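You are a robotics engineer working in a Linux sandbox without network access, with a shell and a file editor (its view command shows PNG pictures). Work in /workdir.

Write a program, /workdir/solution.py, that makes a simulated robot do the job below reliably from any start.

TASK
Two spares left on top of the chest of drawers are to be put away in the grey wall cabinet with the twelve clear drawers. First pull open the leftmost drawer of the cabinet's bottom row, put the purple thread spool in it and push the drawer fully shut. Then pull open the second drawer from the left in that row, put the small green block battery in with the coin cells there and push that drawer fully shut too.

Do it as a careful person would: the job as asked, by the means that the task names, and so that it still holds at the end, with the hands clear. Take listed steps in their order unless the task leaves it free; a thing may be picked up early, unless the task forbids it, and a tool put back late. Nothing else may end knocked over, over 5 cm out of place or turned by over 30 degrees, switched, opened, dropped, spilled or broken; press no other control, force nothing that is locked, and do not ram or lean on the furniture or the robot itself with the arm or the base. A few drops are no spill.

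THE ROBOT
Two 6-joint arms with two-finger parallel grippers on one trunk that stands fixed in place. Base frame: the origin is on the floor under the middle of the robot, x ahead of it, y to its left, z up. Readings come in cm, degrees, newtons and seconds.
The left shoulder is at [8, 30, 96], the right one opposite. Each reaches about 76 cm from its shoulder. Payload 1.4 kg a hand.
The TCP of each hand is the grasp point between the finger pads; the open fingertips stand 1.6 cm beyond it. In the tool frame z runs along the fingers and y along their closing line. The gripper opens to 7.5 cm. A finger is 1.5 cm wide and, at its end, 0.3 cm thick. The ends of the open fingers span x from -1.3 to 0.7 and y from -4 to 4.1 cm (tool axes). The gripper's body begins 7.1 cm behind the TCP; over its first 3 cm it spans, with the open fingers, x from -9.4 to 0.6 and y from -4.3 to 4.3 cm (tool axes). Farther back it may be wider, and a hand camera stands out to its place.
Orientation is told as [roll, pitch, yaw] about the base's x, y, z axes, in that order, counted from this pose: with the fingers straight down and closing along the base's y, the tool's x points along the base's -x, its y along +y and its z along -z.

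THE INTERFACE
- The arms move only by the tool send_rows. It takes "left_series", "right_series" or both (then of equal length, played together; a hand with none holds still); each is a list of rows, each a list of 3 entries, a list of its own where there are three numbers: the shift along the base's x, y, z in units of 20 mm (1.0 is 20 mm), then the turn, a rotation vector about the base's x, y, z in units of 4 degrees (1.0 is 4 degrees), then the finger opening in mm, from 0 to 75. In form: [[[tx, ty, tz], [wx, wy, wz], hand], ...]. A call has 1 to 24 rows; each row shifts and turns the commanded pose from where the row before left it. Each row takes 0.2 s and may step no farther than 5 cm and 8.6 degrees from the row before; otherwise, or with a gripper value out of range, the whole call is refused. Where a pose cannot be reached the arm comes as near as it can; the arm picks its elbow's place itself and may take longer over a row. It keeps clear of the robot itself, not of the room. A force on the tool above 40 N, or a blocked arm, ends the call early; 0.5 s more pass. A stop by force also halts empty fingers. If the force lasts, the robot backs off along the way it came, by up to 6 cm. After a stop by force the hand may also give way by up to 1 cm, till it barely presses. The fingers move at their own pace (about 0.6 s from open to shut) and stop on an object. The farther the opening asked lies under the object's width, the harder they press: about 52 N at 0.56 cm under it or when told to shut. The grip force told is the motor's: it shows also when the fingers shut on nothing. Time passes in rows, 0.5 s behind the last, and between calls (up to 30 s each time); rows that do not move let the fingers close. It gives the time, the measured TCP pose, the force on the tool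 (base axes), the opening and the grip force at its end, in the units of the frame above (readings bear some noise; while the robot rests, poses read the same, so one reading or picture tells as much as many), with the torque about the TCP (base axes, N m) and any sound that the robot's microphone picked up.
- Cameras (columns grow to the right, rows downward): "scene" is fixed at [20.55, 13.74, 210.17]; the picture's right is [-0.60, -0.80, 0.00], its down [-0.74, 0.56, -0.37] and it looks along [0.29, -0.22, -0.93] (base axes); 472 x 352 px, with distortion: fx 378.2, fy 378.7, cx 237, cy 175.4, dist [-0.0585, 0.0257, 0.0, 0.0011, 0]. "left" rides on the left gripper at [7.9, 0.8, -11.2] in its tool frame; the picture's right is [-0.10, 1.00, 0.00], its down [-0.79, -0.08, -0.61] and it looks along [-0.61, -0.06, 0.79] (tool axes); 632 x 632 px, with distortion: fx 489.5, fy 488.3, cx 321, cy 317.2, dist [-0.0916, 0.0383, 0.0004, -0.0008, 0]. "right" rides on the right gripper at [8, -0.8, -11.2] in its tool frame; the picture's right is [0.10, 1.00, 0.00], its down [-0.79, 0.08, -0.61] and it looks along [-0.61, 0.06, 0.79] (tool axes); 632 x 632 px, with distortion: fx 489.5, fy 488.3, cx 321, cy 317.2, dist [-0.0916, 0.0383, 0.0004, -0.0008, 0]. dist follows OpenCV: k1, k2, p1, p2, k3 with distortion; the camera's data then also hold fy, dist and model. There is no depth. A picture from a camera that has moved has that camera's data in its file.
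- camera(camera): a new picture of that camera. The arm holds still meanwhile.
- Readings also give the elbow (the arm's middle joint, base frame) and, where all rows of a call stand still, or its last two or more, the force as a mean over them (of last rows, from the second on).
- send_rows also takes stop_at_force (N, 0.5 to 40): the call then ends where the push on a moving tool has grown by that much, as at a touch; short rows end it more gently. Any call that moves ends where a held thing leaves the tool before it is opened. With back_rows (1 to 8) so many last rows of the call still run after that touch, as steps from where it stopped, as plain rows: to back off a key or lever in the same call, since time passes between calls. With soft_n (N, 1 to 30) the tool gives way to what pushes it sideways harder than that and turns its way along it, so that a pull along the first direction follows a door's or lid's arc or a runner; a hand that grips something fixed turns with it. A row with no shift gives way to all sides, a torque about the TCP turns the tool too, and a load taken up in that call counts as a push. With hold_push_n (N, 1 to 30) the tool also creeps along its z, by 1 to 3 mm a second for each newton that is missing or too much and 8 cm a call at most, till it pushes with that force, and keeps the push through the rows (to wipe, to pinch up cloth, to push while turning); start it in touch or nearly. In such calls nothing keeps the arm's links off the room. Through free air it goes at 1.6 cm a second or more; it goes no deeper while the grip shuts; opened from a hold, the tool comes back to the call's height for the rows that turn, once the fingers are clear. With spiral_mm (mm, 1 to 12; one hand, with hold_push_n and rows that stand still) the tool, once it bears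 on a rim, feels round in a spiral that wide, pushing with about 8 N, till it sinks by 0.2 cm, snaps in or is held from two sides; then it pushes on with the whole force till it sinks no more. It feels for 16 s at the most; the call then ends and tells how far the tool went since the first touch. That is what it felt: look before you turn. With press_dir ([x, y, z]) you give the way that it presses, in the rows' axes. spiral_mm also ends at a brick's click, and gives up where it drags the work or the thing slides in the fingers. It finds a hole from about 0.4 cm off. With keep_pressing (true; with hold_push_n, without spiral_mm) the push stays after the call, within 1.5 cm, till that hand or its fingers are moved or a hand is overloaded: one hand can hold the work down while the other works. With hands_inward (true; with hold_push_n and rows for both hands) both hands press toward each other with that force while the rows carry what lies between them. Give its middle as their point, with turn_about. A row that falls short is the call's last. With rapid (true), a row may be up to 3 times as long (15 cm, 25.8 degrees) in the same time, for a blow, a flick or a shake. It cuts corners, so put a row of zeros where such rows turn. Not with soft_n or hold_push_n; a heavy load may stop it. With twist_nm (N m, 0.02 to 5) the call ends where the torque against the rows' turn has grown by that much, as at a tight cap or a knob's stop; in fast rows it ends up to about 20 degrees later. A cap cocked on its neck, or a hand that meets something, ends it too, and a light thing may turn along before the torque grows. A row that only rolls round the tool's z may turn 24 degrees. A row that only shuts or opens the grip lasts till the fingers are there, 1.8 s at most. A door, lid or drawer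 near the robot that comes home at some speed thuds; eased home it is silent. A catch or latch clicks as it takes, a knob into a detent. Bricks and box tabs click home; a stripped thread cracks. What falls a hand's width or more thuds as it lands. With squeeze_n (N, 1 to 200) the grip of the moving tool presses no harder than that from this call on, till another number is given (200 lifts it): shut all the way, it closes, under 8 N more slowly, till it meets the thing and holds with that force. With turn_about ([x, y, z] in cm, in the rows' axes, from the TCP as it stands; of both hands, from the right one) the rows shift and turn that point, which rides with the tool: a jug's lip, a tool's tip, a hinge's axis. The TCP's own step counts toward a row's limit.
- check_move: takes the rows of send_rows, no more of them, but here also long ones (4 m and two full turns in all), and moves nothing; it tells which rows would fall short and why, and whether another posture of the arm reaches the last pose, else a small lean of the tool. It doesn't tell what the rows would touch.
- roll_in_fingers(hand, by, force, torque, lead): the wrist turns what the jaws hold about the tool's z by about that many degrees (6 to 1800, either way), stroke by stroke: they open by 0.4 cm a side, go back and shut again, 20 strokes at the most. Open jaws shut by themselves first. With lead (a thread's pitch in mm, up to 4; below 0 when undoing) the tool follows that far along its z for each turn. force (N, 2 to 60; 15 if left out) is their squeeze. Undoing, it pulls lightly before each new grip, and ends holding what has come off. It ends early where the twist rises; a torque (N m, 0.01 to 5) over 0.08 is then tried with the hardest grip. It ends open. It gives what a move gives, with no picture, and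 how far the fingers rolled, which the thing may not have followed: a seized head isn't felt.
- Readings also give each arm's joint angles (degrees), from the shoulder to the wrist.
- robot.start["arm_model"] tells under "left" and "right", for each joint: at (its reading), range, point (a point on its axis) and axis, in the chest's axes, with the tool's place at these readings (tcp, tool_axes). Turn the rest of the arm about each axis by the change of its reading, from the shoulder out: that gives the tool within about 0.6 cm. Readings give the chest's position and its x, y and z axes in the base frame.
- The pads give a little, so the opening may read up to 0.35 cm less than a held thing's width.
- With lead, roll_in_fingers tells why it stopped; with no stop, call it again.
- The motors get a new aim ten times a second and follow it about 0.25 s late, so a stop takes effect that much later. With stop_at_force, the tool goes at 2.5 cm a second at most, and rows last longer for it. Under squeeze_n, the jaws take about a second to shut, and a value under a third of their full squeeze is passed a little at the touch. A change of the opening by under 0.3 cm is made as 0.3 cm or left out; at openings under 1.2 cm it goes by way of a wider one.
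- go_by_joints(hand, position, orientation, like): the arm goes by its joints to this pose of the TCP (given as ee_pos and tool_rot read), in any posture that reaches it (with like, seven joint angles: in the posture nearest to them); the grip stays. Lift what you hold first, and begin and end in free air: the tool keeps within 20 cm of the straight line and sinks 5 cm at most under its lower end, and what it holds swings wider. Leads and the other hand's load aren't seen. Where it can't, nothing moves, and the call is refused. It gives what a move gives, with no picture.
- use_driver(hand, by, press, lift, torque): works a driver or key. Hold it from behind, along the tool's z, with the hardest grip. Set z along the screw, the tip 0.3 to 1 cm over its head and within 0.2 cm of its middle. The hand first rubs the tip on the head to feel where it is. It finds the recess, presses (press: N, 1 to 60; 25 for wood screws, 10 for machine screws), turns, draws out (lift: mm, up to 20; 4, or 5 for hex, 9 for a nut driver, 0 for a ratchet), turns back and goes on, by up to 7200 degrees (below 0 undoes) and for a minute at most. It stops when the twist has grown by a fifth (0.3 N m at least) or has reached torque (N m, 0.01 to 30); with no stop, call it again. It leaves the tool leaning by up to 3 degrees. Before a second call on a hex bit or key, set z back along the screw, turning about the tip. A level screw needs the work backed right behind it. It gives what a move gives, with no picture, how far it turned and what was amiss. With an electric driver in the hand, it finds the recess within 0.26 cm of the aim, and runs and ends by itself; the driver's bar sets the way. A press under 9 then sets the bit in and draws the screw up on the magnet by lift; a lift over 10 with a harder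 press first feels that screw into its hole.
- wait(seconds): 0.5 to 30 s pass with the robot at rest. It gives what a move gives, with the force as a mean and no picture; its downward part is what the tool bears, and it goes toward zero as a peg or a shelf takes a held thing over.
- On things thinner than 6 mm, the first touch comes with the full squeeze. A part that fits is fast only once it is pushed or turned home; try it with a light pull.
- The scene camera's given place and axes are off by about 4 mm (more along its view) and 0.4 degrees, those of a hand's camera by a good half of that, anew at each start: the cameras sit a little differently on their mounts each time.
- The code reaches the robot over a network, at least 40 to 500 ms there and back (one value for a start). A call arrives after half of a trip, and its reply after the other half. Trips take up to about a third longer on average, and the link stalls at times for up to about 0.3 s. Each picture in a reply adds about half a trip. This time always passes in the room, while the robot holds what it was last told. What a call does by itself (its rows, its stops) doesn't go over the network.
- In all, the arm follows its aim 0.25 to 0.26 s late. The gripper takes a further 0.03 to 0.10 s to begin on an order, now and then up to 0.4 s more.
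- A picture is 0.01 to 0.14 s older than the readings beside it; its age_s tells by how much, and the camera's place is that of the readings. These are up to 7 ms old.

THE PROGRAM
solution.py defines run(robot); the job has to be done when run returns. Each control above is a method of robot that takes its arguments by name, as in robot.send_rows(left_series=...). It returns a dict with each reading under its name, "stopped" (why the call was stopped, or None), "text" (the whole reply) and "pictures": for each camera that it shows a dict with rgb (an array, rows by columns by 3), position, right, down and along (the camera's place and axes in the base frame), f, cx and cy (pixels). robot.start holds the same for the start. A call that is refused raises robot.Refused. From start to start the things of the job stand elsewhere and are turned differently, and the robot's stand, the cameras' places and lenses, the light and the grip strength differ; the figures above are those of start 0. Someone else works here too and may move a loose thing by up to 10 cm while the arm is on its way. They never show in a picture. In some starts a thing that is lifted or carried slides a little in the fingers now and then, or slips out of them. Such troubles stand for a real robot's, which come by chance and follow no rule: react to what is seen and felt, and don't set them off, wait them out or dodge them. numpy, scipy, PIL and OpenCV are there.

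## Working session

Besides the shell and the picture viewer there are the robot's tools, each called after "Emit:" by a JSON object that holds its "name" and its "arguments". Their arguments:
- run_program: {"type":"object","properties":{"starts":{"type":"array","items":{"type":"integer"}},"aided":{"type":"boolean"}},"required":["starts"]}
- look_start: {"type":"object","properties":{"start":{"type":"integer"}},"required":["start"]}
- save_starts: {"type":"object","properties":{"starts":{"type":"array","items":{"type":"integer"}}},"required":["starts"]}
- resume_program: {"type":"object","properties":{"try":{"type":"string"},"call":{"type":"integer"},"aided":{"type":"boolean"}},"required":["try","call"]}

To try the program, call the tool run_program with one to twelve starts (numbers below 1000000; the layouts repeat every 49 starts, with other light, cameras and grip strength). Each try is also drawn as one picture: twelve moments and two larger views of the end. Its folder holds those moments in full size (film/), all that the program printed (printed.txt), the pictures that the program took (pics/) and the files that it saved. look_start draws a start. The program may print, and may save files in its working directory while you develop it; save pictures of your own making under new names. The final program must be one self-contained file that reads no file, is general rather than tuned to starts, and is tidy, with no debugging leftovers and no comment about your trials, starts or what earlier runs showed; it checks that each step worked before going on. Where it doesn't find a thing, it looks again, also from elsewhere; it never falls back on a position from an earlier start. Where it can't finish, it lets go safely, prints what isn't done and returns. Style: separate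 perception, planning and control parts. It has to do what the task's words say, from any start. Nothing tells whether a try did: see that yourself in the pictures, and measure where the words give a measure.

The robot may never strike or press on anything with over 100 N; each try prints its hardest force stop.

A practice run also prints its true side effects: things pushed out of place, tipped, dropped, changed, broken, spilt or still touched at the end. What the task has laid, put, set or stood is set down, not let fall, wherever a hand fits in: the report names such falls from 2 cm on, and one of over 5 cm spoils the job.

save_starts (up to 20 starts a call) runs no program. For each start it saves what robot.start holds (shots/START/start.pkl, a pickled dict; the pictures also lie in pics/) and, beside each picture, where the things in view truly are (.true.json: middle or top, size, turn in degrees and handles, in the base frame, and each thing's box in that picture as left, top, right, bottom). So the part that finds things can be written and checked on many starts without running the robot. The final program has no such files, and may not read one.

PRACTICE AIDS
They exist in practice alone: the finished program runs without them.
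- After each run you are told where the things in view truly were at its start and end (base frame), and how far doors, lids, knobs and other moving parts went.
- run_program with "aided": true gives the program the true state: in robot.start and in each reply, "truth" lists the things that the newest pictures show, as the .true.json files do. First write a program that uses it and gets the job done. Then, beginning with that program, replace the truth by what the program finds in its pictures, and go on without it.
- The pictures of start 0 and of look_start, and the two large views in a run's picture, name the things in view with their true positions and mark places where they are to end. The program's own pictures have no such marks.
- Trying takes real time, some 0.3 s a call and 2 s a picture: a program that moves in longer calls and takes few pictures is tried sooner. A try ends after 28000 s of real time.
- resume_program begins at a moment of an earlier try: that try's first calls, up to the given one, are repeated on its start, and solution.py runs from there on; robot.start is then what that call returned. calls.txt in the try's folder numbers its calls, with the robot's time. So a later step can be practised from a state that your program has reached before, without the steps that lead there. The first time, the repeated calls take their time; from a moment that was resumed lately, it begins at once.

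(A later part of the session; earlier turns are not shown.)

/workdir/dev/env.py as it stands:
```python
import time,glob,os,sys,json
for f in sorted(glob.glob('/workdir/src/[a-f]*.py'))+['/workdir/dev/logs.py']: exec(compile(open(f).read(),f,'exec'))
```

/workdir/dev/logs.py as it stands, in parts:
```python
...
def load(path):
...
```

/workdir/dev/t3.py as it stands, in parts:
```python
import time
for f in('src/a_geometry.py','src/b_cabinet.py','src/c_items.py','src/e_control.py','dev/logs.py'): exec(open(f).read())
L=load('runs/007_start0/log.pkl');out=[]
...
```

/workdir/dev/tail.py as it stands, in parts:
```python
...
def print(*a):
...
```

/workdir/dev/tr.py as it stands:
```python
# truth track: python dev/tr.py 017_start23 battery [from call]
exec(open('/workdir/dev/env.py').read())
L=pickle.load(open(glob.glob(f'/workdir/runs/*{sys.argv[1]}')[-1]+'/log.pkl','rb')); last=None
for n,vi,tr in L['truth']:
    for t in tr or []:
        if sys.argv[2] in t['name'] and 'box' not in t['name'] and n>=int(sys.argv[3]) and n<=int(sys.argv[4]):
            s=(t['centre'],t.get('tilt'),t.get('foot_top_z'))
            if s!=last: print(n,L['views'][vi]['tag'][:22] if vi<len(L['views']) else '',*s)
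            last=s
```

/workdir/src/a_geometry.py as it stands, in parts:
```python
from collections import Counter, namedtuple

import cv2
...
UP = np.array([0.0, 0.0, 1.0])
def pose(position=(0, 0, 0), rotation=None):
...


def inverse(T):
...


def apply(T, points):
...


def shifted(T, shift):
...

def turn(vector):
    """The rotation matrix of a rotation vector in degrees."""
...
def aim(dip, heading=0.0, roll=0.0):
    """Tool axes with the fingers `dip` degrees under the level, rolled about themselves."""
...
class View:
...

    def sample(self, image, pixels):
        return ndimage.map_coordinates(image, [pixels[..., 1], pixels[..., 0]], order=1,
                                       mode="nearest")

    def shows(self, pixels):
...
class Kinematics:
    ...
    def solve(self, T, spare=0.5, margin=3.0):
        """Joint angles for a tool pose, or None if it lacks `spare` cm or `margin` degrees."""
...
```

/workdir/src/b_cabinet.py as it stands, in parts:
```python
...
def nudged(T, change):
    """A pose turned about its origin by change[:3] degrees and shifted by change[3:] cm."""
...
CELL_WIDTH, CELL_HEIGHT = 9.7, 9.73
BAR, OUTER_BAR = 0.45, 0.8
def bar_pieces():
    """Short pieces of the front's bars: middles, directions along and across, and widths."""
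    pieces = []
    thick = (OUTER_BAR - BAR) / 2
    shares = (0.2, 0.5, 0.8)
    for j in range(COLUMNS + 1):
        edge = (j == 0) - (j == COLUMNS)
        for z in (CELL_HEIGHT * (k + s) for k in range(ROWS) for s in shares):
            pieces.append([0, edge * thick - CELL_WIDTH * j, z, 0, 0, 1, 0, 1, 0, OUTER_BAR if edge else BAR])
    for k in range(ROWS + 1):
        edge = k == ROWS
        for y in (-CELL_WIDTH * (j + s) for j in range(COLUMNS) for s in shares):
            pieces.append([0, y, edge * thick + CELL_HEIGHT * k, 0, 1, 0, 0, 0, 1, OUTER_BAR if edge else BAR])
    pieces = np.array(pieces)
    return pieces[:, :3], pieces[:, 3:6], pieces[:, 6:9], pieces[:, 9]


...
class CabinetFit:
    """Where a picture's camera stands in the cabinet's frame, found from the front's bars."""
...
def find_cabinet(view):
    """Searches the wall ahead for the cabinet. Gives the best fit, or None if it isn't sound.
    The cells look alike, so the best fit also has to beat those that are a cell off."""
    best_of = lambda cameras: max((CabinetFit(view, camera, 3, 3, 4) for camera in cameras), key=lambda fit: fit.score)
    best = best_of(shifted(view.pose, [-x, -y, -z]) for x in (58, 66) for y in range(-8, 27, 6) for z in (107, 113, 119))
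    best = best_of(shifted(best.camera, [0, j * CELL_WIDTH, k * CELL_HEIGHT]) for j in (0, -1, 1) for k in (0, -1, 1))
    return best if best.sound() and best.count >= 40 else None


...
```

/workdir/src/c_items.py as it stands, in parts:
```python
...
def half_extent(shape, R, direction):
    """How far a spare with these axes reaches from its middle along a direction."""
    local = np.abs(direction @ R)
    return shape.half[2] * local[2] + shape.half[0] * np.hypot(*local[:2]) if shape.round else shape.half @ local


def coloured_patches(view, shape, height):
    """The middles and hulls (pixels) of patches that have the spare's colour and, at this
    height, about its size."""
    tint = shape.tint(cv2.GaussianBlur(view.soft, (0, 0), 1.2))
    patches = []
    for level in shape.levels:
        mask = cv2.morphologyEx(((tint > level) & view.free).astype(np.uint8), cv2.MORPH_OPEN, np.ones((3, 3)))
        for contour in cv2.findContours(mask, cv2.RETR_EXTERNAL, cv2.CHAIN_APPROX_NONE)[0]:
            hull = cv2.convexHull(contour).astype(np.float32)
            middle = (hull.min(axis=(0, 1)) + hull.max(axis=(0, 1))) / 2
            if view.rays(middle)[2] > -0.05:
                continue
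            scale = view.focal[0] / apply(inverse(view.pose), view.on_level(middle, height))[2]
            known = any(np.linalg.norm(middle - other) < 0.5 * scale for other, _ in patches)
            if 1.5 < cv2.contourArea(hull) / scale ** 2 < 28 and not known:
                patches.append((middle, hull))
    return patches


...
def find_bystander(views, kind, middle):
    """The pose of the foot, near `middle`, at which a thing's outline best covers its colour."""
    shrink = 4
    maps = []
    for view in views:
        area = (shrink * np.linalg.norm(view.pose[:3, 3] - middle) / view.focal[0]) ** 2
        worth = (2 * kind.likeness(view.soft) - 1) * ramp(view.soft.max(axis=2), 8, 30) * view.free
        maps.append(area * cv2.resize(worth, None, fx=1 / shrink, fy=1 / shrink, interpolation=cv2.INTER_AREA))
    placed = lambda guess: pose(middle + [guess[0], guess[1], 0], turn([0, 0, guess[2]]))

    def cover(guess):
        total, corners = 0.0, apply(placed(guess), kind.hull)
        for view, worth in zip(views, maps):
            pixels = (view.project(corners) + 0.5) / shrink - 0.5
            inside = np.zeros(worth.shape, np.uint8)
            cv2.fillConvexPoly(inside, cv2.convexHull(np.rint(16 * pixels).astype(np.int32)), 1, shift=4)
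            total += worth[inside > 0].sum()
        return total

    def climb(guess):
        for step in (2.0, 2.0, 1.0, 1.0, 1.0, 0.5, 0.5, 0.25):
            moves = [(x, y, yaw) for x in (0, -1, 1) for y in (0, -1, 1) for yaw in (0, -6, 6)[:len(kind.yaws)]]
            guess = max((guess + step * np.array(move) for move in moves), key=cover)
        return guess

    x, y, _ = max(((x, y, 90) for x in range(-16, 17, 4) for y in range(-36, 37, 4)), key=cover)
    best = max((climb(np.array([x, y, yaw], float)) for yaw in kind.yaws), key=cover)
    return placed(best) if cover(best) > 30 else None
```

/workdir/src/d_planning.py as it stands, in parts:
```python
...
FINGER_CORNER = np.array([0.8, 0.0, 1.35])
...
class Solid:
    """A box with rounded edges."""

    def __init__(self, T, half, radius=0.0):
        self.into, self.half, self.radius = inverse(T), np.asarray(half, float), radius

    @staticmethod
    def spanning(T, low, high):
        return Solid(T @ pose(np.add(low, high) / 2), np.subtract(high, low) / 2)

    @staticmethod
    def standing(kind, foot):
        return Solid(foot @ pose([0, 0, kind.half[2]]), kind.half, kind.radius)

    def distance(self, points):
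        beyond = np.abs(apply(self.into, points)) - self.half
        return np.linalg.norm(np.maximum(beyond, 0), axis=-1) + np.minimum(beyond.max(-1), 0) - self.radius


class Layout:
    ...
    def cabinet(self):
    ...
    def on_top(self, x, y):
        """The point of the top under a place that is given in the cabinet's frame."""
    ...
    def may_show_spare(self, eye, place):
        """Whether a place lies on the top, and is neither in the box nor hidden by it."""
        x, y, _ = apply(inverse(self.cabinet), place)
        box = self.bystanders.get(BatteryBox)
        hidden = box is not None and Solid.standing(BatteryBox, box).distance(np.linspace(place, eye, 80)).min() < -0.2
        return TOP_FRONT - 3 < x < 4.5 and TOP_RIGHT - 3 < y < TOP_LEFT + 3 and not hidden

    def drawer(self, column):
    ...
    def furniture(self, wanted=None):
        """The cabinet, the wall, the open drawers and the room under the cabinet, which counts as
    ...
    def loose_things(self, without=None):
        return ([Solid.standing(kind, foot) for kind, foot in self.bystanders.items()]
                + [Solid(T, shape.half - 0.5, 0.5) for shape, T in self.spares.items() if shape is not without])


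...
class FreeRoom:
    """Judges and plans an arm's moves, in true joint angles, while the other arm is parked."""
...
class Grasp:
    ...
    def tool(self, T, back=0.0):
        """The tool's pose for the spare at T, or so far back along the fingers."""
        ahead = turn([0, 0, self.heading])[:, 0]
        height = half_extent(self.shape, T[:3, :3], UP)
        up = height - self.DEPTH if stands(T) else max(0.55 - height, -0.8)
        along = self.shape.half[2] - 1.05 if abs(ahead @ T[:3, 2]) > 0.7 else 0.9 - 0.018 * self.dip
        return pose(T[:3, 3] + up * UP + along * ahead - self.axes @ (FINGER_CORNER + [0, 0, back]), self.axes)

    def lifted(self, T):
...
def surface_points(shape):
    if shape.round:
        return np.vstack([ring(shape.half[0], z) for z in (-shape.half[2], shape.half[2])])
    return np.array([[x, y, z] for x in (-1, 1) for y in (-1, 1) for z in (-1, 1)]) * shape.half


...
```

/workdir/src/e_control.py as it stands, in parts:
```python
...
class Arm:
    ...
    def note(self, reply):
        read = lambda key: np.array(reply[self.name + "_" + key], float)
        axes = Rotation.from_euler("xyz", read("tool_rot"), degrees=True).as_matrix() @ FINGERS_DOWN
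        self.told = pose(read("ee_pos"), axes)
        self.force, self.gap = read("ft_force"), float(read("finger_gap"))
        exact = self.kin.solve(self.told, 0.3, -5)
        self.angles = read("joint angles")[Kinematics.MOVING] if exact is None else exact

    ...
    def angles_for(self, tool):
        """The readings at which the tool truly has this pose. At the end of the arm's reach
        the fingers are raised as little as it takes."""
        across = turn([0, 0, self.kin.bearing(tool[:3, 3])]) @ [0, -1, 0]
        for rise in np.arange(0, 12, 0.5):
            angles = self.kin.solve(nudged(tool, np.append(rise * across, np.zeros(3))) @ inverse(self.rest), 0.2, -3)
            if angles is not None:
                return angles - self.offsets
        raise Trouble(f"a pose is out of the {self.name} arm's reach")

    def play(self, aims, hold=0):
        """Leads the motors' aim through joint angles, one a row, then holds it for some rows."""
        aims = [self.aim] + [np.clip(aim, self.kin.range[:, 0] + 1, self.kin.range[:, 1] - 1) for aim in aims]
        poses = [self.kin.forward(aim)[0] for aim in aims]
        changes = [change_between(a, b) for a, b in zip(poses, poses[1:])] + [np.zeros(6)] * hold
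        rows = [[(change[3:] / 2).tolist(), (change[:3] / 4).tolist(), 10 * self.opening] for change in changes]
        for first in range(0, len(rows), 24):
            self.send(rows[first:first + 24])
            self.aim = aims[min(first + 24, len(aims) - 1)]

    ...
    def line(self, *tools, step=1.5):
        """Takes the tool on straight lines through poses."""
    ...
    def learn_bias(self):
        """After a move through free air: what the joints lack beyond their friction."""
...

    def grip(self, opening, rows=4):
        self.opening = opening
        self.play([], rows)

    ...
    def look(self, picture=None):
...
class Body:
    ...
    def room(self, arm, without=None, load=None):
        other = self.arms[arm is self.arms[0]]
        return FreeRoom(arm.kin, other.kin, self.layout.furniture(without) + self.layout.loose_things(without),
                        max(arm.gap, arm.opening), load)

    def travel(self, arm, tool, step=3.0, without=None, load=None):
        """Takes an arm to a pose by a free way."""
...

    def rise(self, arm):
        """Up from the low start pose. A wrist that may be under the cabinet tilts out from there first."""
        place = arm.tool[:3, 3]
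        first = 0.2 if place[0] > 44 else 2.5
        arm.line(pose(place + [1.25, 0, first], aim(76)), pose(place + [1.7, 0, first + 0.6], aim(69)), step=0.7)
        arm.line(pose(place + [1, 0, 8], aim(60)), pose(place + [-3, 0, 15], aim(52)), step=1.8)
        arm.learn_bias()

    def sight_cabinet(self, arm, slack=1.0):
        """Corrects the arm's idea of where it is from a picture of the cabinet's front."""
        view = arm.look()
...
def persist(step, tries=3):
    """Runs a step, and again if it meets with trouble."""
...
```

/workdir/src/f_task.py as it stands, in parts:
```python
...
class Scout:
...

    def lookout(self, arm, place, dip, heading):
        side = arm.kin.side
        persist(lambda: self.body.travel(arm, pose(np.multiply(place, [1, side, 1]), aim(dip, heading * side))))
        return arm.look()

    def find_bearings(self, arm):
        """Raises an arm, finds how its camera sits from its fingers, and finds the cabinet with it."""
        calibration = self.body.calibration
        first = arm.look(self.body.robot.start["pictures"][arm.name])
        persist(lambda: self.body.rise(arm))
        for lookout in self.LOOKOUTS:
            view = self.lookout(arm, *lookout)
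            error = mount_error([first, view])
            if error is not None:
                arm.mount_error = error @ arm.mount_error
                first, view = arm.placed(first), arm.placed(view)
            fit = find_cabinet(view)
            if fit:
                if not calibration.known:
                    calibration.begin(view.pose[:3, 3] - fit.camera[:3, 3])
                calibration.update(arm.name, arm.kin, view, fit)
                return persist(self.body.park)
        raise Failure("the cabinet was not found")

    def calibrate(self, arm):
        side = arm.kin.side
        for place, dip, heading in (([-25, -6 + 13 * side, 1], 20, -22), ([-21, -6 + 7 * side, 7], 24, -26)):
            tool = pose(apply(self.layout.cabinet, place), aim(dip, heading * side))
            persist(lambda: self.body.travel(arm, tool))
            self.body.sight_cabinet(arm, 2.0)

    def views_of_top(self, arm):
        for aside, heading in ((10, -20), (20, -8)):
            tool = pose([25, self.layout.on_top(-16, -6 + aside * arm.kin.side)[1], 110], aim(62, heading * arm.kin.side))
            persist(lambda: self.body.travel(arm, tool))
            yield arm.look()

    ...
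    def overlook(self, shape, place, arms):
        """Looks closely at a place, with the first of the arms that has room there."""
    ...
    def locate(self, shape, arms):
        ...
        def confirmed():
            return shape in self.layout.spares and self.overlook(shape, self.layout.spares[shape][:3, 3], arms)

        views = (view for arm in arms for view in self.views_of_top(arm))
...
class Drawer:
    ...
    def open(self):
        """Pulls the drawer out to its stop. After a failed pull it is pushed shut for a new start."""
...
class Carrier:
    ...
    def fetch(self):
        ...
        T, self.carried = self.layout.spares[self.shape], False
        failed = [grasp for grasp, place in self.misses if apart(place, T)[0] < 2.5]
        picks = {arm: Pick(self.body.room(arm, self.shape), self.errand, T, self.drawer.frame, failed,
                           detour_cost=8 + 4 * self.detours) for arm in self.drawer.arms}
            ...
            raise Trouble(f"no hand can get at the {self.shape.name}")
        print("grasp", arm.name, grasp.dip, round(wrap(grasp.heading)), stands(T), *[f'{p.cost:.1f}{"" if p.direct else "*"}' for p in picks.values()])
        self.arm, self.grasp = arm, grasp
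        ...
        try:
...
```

```bash
cd /workdir && cat > dev/edit1.py <<'EOF'
import re
def sub(path, old, new):
    s = open(path).read()
    assert s.count(old) == 1, (path, old, s.count(old))
    open(path, 'w').write(s.replace(old, new))

sub('src/a_geometry.py', 'from collections import Counter, namedtuple\n', '''"""Puts a thread spool and a block battery away in two drawers of a wall cabinet.

Perception fits models of the fingers, the cabinet and the spares to the hands' pictures.
Planning chooses free ways, grasps and the way into a drawer. Control carries the steps out,
checks each of them and tries it again if it did not work. Lengths are in cm, angles in degrees.
"""

from collections import Counter, namedtuple
''')

sub('src/b_cabinet.py', '''            pieces.append([0, edge * thick - CELL_WIDTH * j, z, 0, 0, 1, 0, 1, 0, OUTER_BAR if edge else BAR])
''', '''            pieces.append([0, edge * thick - CELL_WIDTH * j, z, 0, 0, 1, 0, 1, 0, width(edge)])
''')
sub('src/b_cabinet.py', '''            pieces.append([0, y, edge * thick + CELL_HEIGHT * k, 0, 1, 0, 0, 0, 1, OUTER_BAR if edge else BAR])
''', '''            pieces.append([0, y, edge * thick + CELL_HEIGHT * k, 0, 1, 0, 0, 0, 1, width(edge)])
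''')
sub('src/b_cabinet.py', '''    shares = (0.2, 0.5, 0.8)
''', '''    width = lambda edge: OUTER_BAR if edge else BAR
    shares = (0.2, 0.5, 0.8)
''')
sub('src/b_cabinet.py', '''    best_of = lambda cameras: max((CabinetFit(view, camera, 3, 3, 4) for camera in cameras), key=lambda fit: fit.score)
    best = best_of(shifted(view.pose, [-x, -y, -z]) for x in (58, 66) for y in range(-8, 27, 6) for z in (107, 113, 119))
    best = best_of(shifted(best.camera, [0, j * CELL_WIDTH, k * CELL_HEIGHT]) for j in (0, -1, 1) for k in (0, -1, 1))
''', '''    def best_of(cameras):
        return max((CabinetFit(view, camera, 3, 3, 4) for camera in cameras), key=lambda fit: fit.score)

    best = best_of(shifted(view.pose, [-x, -y, -z])
                   for x in (58, 66) for y in range(-8, 27, 6) for z in (107, 113, 119))
    best = best_of(shifted(best.camera, [0, j * CELL_WIDTH, k * CELL_HEIGHT])
                   for j in (0, -1, 1) for k in (0, -1, 1))
''')

sub('src/c_items.py', '''    return shape.half[2] * local[2] + shape.half[0] * np.hypot(*local[:2]) if shape.round else shape.half @ local
''', '''    if shape.round:
        return shape.half[2] * local[2] + shape.half[0] * np.hypot(*local[:2])
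    return shape.half @ local
''')
sub('src/c_items.py', '''        mask = cv2.morphologyEx(((tint > level) & view.free).astype(np.uint8), cv2.MORPH_OPEN, np.ones((3, 3)))
''', '''        coloured = (tint > level) & view.free
        mask = cv2.morphologyEx(coloured.astype(np.uint8), cv2.MORPH_OPEN, np.ones((3, 3)))
''')
sub('src/c_items.py', '''        maps.append(area * cv2.resize(worth, None, fx=1 / shrink, fy=1 / shrink, interpolation=cv2.INTER_AREA))
''', '''        small = cv2.resize(worth, None, fx=1 / shrink, fy=1 / shrink, interpolation=cv2.INTER_AREA)
        maps.append(area * small)
''')
sub('src/c_items.py', '''        for step in (2.0, 2.0, 1.0, 1.0, 1.0, 0.5, 0.5, 0.25):
            moves = [(x, y, yaw) for x in (0, -1, 1) for y in (0, -1, 1) for yaw in (0, -6, 6)[:len(kind.yaws)]]
            guess = max((guess + step * np.array(move) for move in moves), key=cover)
''', '''        turns = (0, -6, 6) if len(kind.yaws) > 1 else (0,)
        moves = np.array([(x, y, yaw) for x in (0, -1, 1) for y in (0, -1, 1) for yaw in turns])
        for step in (2.0, 2.0, 1.0, 1.0, 1.0, 0.5, 0.5, 0.25):
            guess = max(guess + step * moves, key=cover)
''')

sub('src/d_planning.py', '''        box = self.bystanders.get(BatteryBox)
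        hidden = box is not None and Solid.standing(BatteryBox, box).distance(np.linspace(place, eye, 80)).min() < -0.2
''', '''        box, ray = self.bystanders.get(BatteryBox), np.linspace(place, eye, 80)
        hidden = box is not None and Solid.standing(BatteryBox, box).distance(ray).min() < -0.2
''')
sub('src/d_planning.py', '''        return ([Solid.standing(kind, foot) for kind, foot in self.bystanders.items()]
                + [Solid(T, shape.half - 0.5, 0.5) for shape, T in self.spares.items() if shape is not without])
''', '''        spares = [Solid(T, shape.half - 0.5, 0.5) for shape, T in self.spares.items() if shape is not without]
        return [Solid.standing(kind, foot) for kind, foot in self.bystanders.items()] + spares
''')
sub('src/d_planning.py', '''        return pose(T[:3, 3] + up * UP + along * ahead - self.axes @ (FINGER_CORNER + [0, 0, back]), self.axes)
''', '''        corner = T[:3, 3] + up * UP + along * ahead
        return pose(corner - self.axes @ (FINGER_CORNER + [0, 0, back]), self.axes)
''')

sub('src/e_control.py', '''            angles = self.kin.solve(nudged(tool, np.append(rise * across, np.zeros(3))) @ inverse(self.rest), 0.2, -3)
''', '''            raised = pose(tool[:3, 3], turn(rise * across) @ tool[:3, :3])
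            angles = self.kin.solve(raised @ inverse(self.rest), 0.2, -3)
''')
sub('src/e_control.py', '''        rows = [[(change[3:] / 2).tolist(), (change[:3] / 4).tolist(), 10 * self.opening] for change in changes]
''', '''        rows = [[(each[3:] / 2).tolist(), (each[:3] / 4).tolist(), 10 * self.opening] for each in changes]
''')
sub('src/e_control.py', '''        return FreeRoom(arm.kin, other.kin, self.layout.furniture(without) + self.layout.loose_things(without),
                        max(arm.gap, arm.opening), load)
''', '''        solids = self.layout.furniture(without) + self.layout.loose_things(without)
        return FreeRoom(arm.kin, other.kin, solids, max(arm.gap, arm.opening), load)
''')
sub('src/e_control.py', '''        place = arm.tool[:3, 3]
        first = 0.2 if place[0] > 44 else 2.5
        arm.line(pose(place + [1.25, 0, first], aim(76)), pose(place + [1.7, 0, first + 0.6], aim(69)), step=0.7)
        arm.line(pose(place + [1, 0, 8], aim(60)), pose(place + [-3, 0, 15], aim(52)), step=1.8)
''', '''        place = arm.tool[:3, 3]
        at = lambda ahead, up, dip: pose(place + [ahead, 0, up], aim(dip))
        first = 0.2 if place[0] > 44 else 2.5
        arm.line(at(1.25, first, 76), at(1.7, first + 0.6, 69), step=0.7)
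        arm.line(at(1, 8, 60), at(-3, 15, 52), step=1.8)
''')

sub('src/f_task.py', '''    def lookout(self, arm, place, dip, heading):
        side = arm.kin.side
        persist(lambda: self.body.travel(arm, pose(np.multiply(place, [1, side, 1]), aim(dip, heading * side))))
        return arm.look()
''', '''    def go(self, arm, place, dip, heading):
        """Takes a hand to a place. The heading is the left hand's, and mirrored for the right one."""
        persist(lambda: self.body.travel(arm, pose(place, aim(dip, heading * arm.kin.side))))
''')
sub('src/f_task.py', '''        for lookout in self.LOOKOUTS:
            view = self.lookout(arm, *lookout)
''', '''        for (x, y, z), dip, heading in self.LOOKOUTS:
            self.go(arm, [x, y * arm.kin.side, z], dip, heading)
            view = arm.look()
''')
sub('src/f_task.py', '''            tool = pose(apply(self.layout.cabinet, place), aim(dip, heading * side))
            persist(lambda: self.body.travel(arm, tool))
''', '''            self.go(arm, apply(self.layout.cabinet, place), dip, heading)
''')
sub('src/f_task.py', '''            tool = pose([25, self.layout.on_top(-16, -6 + aside * arm.kin.side)[1], 110], aim(62, heading * arm.kin.side))
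            persist(lambda: self.body.travel(arm, tool))
''', '''            self.go(arm, [25, self.layout.on_top(-16, -6 + aside * arm.kin.side)[1], 110], 62, heading)
''')
sub('src/f_task.py', '''            return shape in self.layout.spares and self.overlook(shape, self.layout.spares[shape][:3, 3], arms)
''', '''            T = self.layout.spares.get(shape)
            return T is not None and self.overlook(shape, T[:3, 3], arms)
''')
s = open('src/f_task.py').read().split('\n')
out = []
for i, l in enumerate(s):
    t = l.strip()
    if t.startswith(('print("  ', 'print("grasp')) or t == 'arm.look()':
        l += '  # DBG'
    out.append(l)
open('src/f_task.py', 'w').write('\n'.join(out))
EOF
python dev/edit1.py && grep -n DBG src/*.py && cat > build.sh <<'EOF'
#!/bin/sh
# build.sh [dev]
cd /workdir
if [ "$1" = dev ]; then cat src/a_geometry.py src/b_cabinet.py src/c_items.py src/d_planning.py src/e_control.py src/f_task.py dev/tail.py > solution.py
else cat src/a_geometry.py src/b_cabinet.py src/c_items.py src/d_planning.py src/e_control.py src/f_task.py | grep -v '# DBG$' > solution.py; fi
python -c "import solution"
EOF
./build.sh && grep -n "print\|DBG" solution.py; awk 'length > 110' solution.py | wc -l; wc -l solution.py
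cat > dev/unused.py <<'EOF'
import ast, re, collections
src = open('/workdir/solution.py').read()
tree = ast.parse(src)
defs = set()
for n in ast.walk(tree):
    if isinstance(n, (ast.FunctionDef, ast.ClassDef)): defs.add(n.name)
    if isinstance(n, ast.Name) and isinstance(n.ctx, ast.Store): defs.add(n.id)
    if isinstance(n, ast.Attribute) and isinstance(n.ctx, ast.Store): defs.add(n.attr)
loads = collections.Counter()
for n in ast.walk(tree):
    if isinstance(n, ast.Name) and isinstance(n.ctx, ast.Load): loads[n.id] += 1
    if isinstance(n, ast.Attribute) and isinstance(n.ctx, ast.Load): loads[n.attr] += 1
print('never loaded:', sorted(d for d in defs if not loads[d]))
for f in ast.walk(tree):
    if isinstance(f, ast.FunctionDef):
        st = {n.id for n in ast.walk(f) if isinstance(n, ast.Name) and isinstance(n.ctx, ast.Store)} | {a.arg for a in f.args.args}
        ld = {n.id for n in ast.walk(f) if isinstance(n, ast.Name) and isinstance(n.ctx, ast.Load)}
        if st - ld - {'_'}: print(f.name, st - ld - {'_'})
EOF
python dev/unused.py
```

```text
src/f_task.py:205:        print("  shut", round(lacking, 2), arm.clicked, arm.force)  # DBG
src/f_task.py:237:                print("  trouble:", trouble)  # DBG
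src/f_task.py:260:        print("grasp", arm.name, grasp.dip, round(wrap(grasp.heading)), stands(T), *[f'{p.cost:.1f}{"" if p.direct else "*"}' for p in picks.values()])  # DBG
src/f_task.py:294:            print("  error", error)  # DBG
src/f_task.py:304:        print("  follow", round(fit.score, 2), fit.pose[:3, 3])  # DBG
src/f_task.py:317:        print("  hold", self.arm.gap, round(fit.score, 2), (inverse(tool) @ fit.pose)[:3, 3], change_between(self.held, inverse(tool) @ fit.pose))  # DBG
src/f_task.py:364:        print("  release", round(release.fall, 2), release.dip, round(release.heading))  # DBG
src/f_task.py:370:            print("  lack", change_between(arm.tool, way[-1]), arm.force)  # DBG
src/f_task.py:371:            arm.look()  # DBG
src/f_task.py:375:            arm.look()  # DBG
1696:    """Runs steps in turn and tells whether all of them worked. If not, prints what is not done."""
1701:        print(f"Not done: {what}, because {failure}.")
1722:            print(f"Not done: putting the {errand.shape.name} into the {errand.drawer}.")
0
1723 solution.py
never loaded: ['_', '__init__', 'force', 'run']
sample {'self'}
rise {'self'}
```

```bash
cd /workdir && ls runs | tail -30; ls runs/021_start490; cat runs/021_start490/printed.txt | head -30; cat dev/sm.py
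```

```text
017_start24
017_start25
017_start26
017_start27
018_start21
018_start25
018_start28
018_start29
018_start30
018_start31
019_start32
019_start34
019_start36
019_start37
020_start32
020_start34
020_start36
020_start37
021_start490
021_start491
021_start492
021_start493
021_start494
021_start495
021_start496
021_start497
021_start498
021_start499
021_start500
021_start501
calls.txt
detail.txt
film
film.png
log.pkl
pics
printed.txt
solution.py
calls 141 robot time 278.4 cpu 95.6
# summary of runs: python dev/sm.py 014
exec(open('/workdir/dev/env.py').read())
import re
for pat in sys.argv[1:]:
  for d in sorted(glob.glob(f'/workdir/runs/{pat}*')):
    if not os.path.exists(d+'/log.pkl'): continue
    L=pickle.load(open(d+'/log.pkl','rb')); txt=open(d+'/detail.txt').read(); V=L['views']
    falls=[]
    for n,vi,tr in L['truth']:
        if tr and vi<len(V) and V[vi]['tag'].startswith('put_in') and not V[vi-1]['tag'].startswith('put_in'):
            falls+=[f"{t['foot_top_z'][0]-114.2:.1f}/t{t.get('tilt',0)}" for t in tr if t['name'] in('thread spool','block battery') and 'foot_top_z' in t and t['centre'][0]<V[vi]['cabinet'][0,3]]
    g=re.findall(r'grasp (\w)\w+ (\d+) (-?\d+) (\w)',txt); fo=[float(x) for x in re.findall(r'follow ([\d.]+)',txt)]; ho=[float(x) for x in re.findall(r'hold [\d.]+ ([\d.]+)',txt)]
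    print(os.path.basename(d),[''.join((a,b,'@',c,'' if e=='T' else 'L')) for a,b,c,e in g],'pred',re.findall(r'release ([\d.]+)',txt),'true',falls,'follow',min(fo,default=0),'hold',min(ho,default=0),'arr',re.findall(r'arrived (\d+)',txt),'shut',re.findall(r'shut (\S+ \w)',txt),'F',round(max(np.linalg.norm(m['force']) for m in L['moves'])))
```

```bash
cd /workdir && cat > dev/moved.py <<'EOF'
exec(open('/workdir/dev/env.py').read())
for d in sorted(glob.glob('/workdir/runs/0*')):
    if not os.path.exists(d+'/log.pkl'): continue
    try: L=pickle.load(open(d+'/log.pkl','rb'))
    except Exception as e: continue
    if 'truth' not in L: continue
    first={}; out=[]
    for item in L['truth']:
        n,tr=item[0],item[-1]
        for t in tr or []:
            if 'centre' not in t: continue
            c=np.array(t['centre']); nm=t['name']
            if any(k in nm for k in ('drawer','cap','cell','coin')) : continue
            same=[x for x in tr if x['name']==nm]
            if len(same)>1: continue
            if nm in first and np.linalg.norm(c-first[nm][0])>1.0 and abs(c[2]-first[nm][0][2])<0.3 and c[2]<100 and first[nm][0][2]<100 and (c[2]<88.6 or nm not in('thread spool','block battery')):
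                out.append((nm,first[nm][1],n,round(float(np.linalg.norm(c-first[nm][0])),1)))
            first[nm]=(c,n)
    if out: print(os.path.basename(d),out)
EOF
python dev/moved.py 2>&1 | cut -c1-220
```

```text
013_start3 [('thread spool', 48, 51, 6.1), ('thread spool', 51, 56, 2.5)]
019_start32 [('block battery', 430, 432, 9.6)]
```

```bash
cd /workdir && cat > dev/moved2.py <<'EOF'
exec(open('/workdir/dev/env.py').read())
cnt=0
for d in sorted(glob.glob('/workdir/runs/0*')):
    if not os.path.exists(d+'/log.pkl'): continue
    try: L=pickle.load(open(d+'/log.pkl','rb'))
    except Exception as e: continue
    if 'truth' not in L or not L['truth']: continue
    cnt+=1
    seq=[(0,L['start'].get('truth'))]+[(i[0],i[-1]) for i in L['truth']]
    first={}; out=[]
    for n,tr in seq:
        for t in tr or []:
            if 'centre' not in t: continue
            c=np.array(t['centre']); nm=t['name']
            if any(k in nm for k in ('drawer','cap','cell','coin')) : continue
            if sum(x['name']==nm for x in tr)>1: continue
            if nm in first and np.linalg.norm(c-first[nm][0])>0.5 and abs(c[2]-first[nm][0][2])<0.15 and c[2]<100 and (c[2]<88.6 or nm not in('thread spool','block battery')):
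                out.append((nm,first[nm][1],n,round(float(np.linalg.norm(c-first[nm][0])),1)))
            first[nm]=(c,n)
    if out: print(os.path.basename(d),out)
print(cnt)
print([t['name'] for t in L['start']['truth']])
EOF
python dev/moved2.py 2>&1 | cut -c1-420; python dev/tr.py 013_start3 spool 30 70; sed -n 1,30p runs/013_start3/detail.txt
```

```text
010_start6 [('used battery box', 109, 117, 0.7)]
013_start3 [('thread spool', 48, 51, 6.1), ('thread spool', 51, 56, 2.5)]
019_start32 [('block battery', 430, 432, 9.6)]
71
['bottom left parts cabinet drawer', 'thread spool', 'bottom second parts cabinet drawer', 'block battery', 'steel parts dish', 'used battery box', 'flux remover bottle', 'flux remover bottle trigger', 'top chest drawer', 'water bottle', 'lid', 'measuring jug']
30 sight_cabinet<take_tab [56.6, 2.9, 88.1] 0 [86.0, 90.3]
51 follow<close_in<fetch< [55.8, -3.1, 88.1] 0 [86.0, 90.3]
56 overlook<<lambda><loca [55.4, -5.6, 88.1] 0 [86.0, 90.3]
48 grasp right 25 22 True 5.4 5.1
51   follow 0.0 [57.24  1.92 87.63]
53   trouble: the thread spool was moved
56 grasp left 25 -27 True 5.5 6.9
58   follow 0.52 [56.34 -6.58 88.04]
60   follow 0.52 [56.14 -6.83 88.12]
65   follow 0.31 [56.21 -6.65 88.2 ]
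67   trouble: the thread spool is gone from its place
69 grasp left 25 -26 True 4.9 7.2
71   follow 0.44 [56.25 -6.65 88.12]
73   trouble: the thread spool is gone from its place
75 grasp left 25 -26 True 5.0 6.3
77   follow 0.54 [56.32 -6.66 88.1 ]
79   follow 0.57 [56.33 -6.58 88.09]
84   follow 0.48 [56.09 -6.81 88.26]
84   error [-0.23 -0.36  0.46]
87   follow 0.34 [56.09 -6.65 88.27]
89   trouble: the thread spool is gone from its place
91 grasp left 25 -26 True 4.9 7.1
93   follow 0.54 [56.68 -6.79 88.1 ]
95   follow 0.54 [56.25 -6.52 88.12]
100   follow 0.43 [56.01 -6.99 88.26]
102   trouble: the thread spool is gone from its place
104 grasp left 25 -26 True 4.9 6.9
106   follow 0.58 [56.45 -6.64 88.09]
108   follow 0.49 [56.25 -6.54 88.07]
111   follow 0.41 [56.24 -6.59 88.17]
113   trouble: the thread spool is gone from its place
115 grasp left 25 -26 True 4.9 7.2
117   follow 0.49 [56.51 -6.69 88.1 ]
```

```bash
cd /workdir && ls runs | awk -F_ '{a[$1]=a[$1]" "substr($2,6)} END{for(k in a) print k":"a[k]}' | sort
python - <<'EOF'
def sub(path, old, new):
    s = open(path).read()
    assert s.count(old) == 1, (path, old, s.count(old))
    open(path, 'w').write(s.replace(old, new))
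sub('src/e_control.py', '''        self.force, self.gap = read("ft_force"), float(read("finger_gap"))
''', '''        self.gap = float(read("finger_gap"))
        self.force = read("ft_force")  # DBG
''')
sub('src/a_geometry.py', '''    def sample(self, image, pixels):
        return ndimage.map_coordinates(image, [pixels[..., 1], pixels[..., 0]], order=1,
                                       mode="nearest")
''', '''    @staticmethod
    def sample(image, pixels):
        return ndimage.map_coordinates(image, [pixels[..., 1], pixels[..., 0]], order=1, mode="nearest")
''')
old = '''    def rise(self, arm):
        """Up from the low start pose. A wrist that may be under the cabinet tilts out from there first."""
        place = arm.tool[:3, 3]
        at = lambda ahead, up, dip: pose(place + [ahead, 0, up], aim(dip))
        first = 0.2 if place[0] > 44 else 2.5
        arm.line(at(1.25, first, 76), at(1.7, first + 0.6, 69), step=0.7)
        arm.line(at(1, 8, 60), at(-3, 15, 52), step=1.8)
        arm.learn_bias()

'''
sub('src/e_control.py', old, '')
sub('src/e_control.py', '''    def grip(self, opening, rows=4):
''', old.replace('def rise(self, arm)', 'def rise(self)').replace('arm.', 'self.') + '''    def grip(self, opening, rows=4):
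''')
sub('src/f_task.py', 'persist(lambda: self.body.rise(arm))', 'persist(arm.rise)')
EOF
./build.sh; python dev/unused.py; ./build.sh dev
```

```text
002: 1
004: 0
005: 0
006: 0
007: 0
008: 13 2 21 26 35 4 6 8
009: 0
010: 11 13 14 33 4 6
011: 0
012: 0 13 4 6
013: 1 14 2 3 33 35
014: 1 3 35 5 7
015: 10 12 15 16 8 9
016: 15 17 18 19 20 9
017: 11 21 22 23 24 25 26 27
018: 21 25 28 29 30 31
019: 32 34 36 37
020: 32 34 36 37
021: 490 491 492 493 494 495 496 497 498 499 500 501
never loaded: ['_', '__init__', 'run']
```

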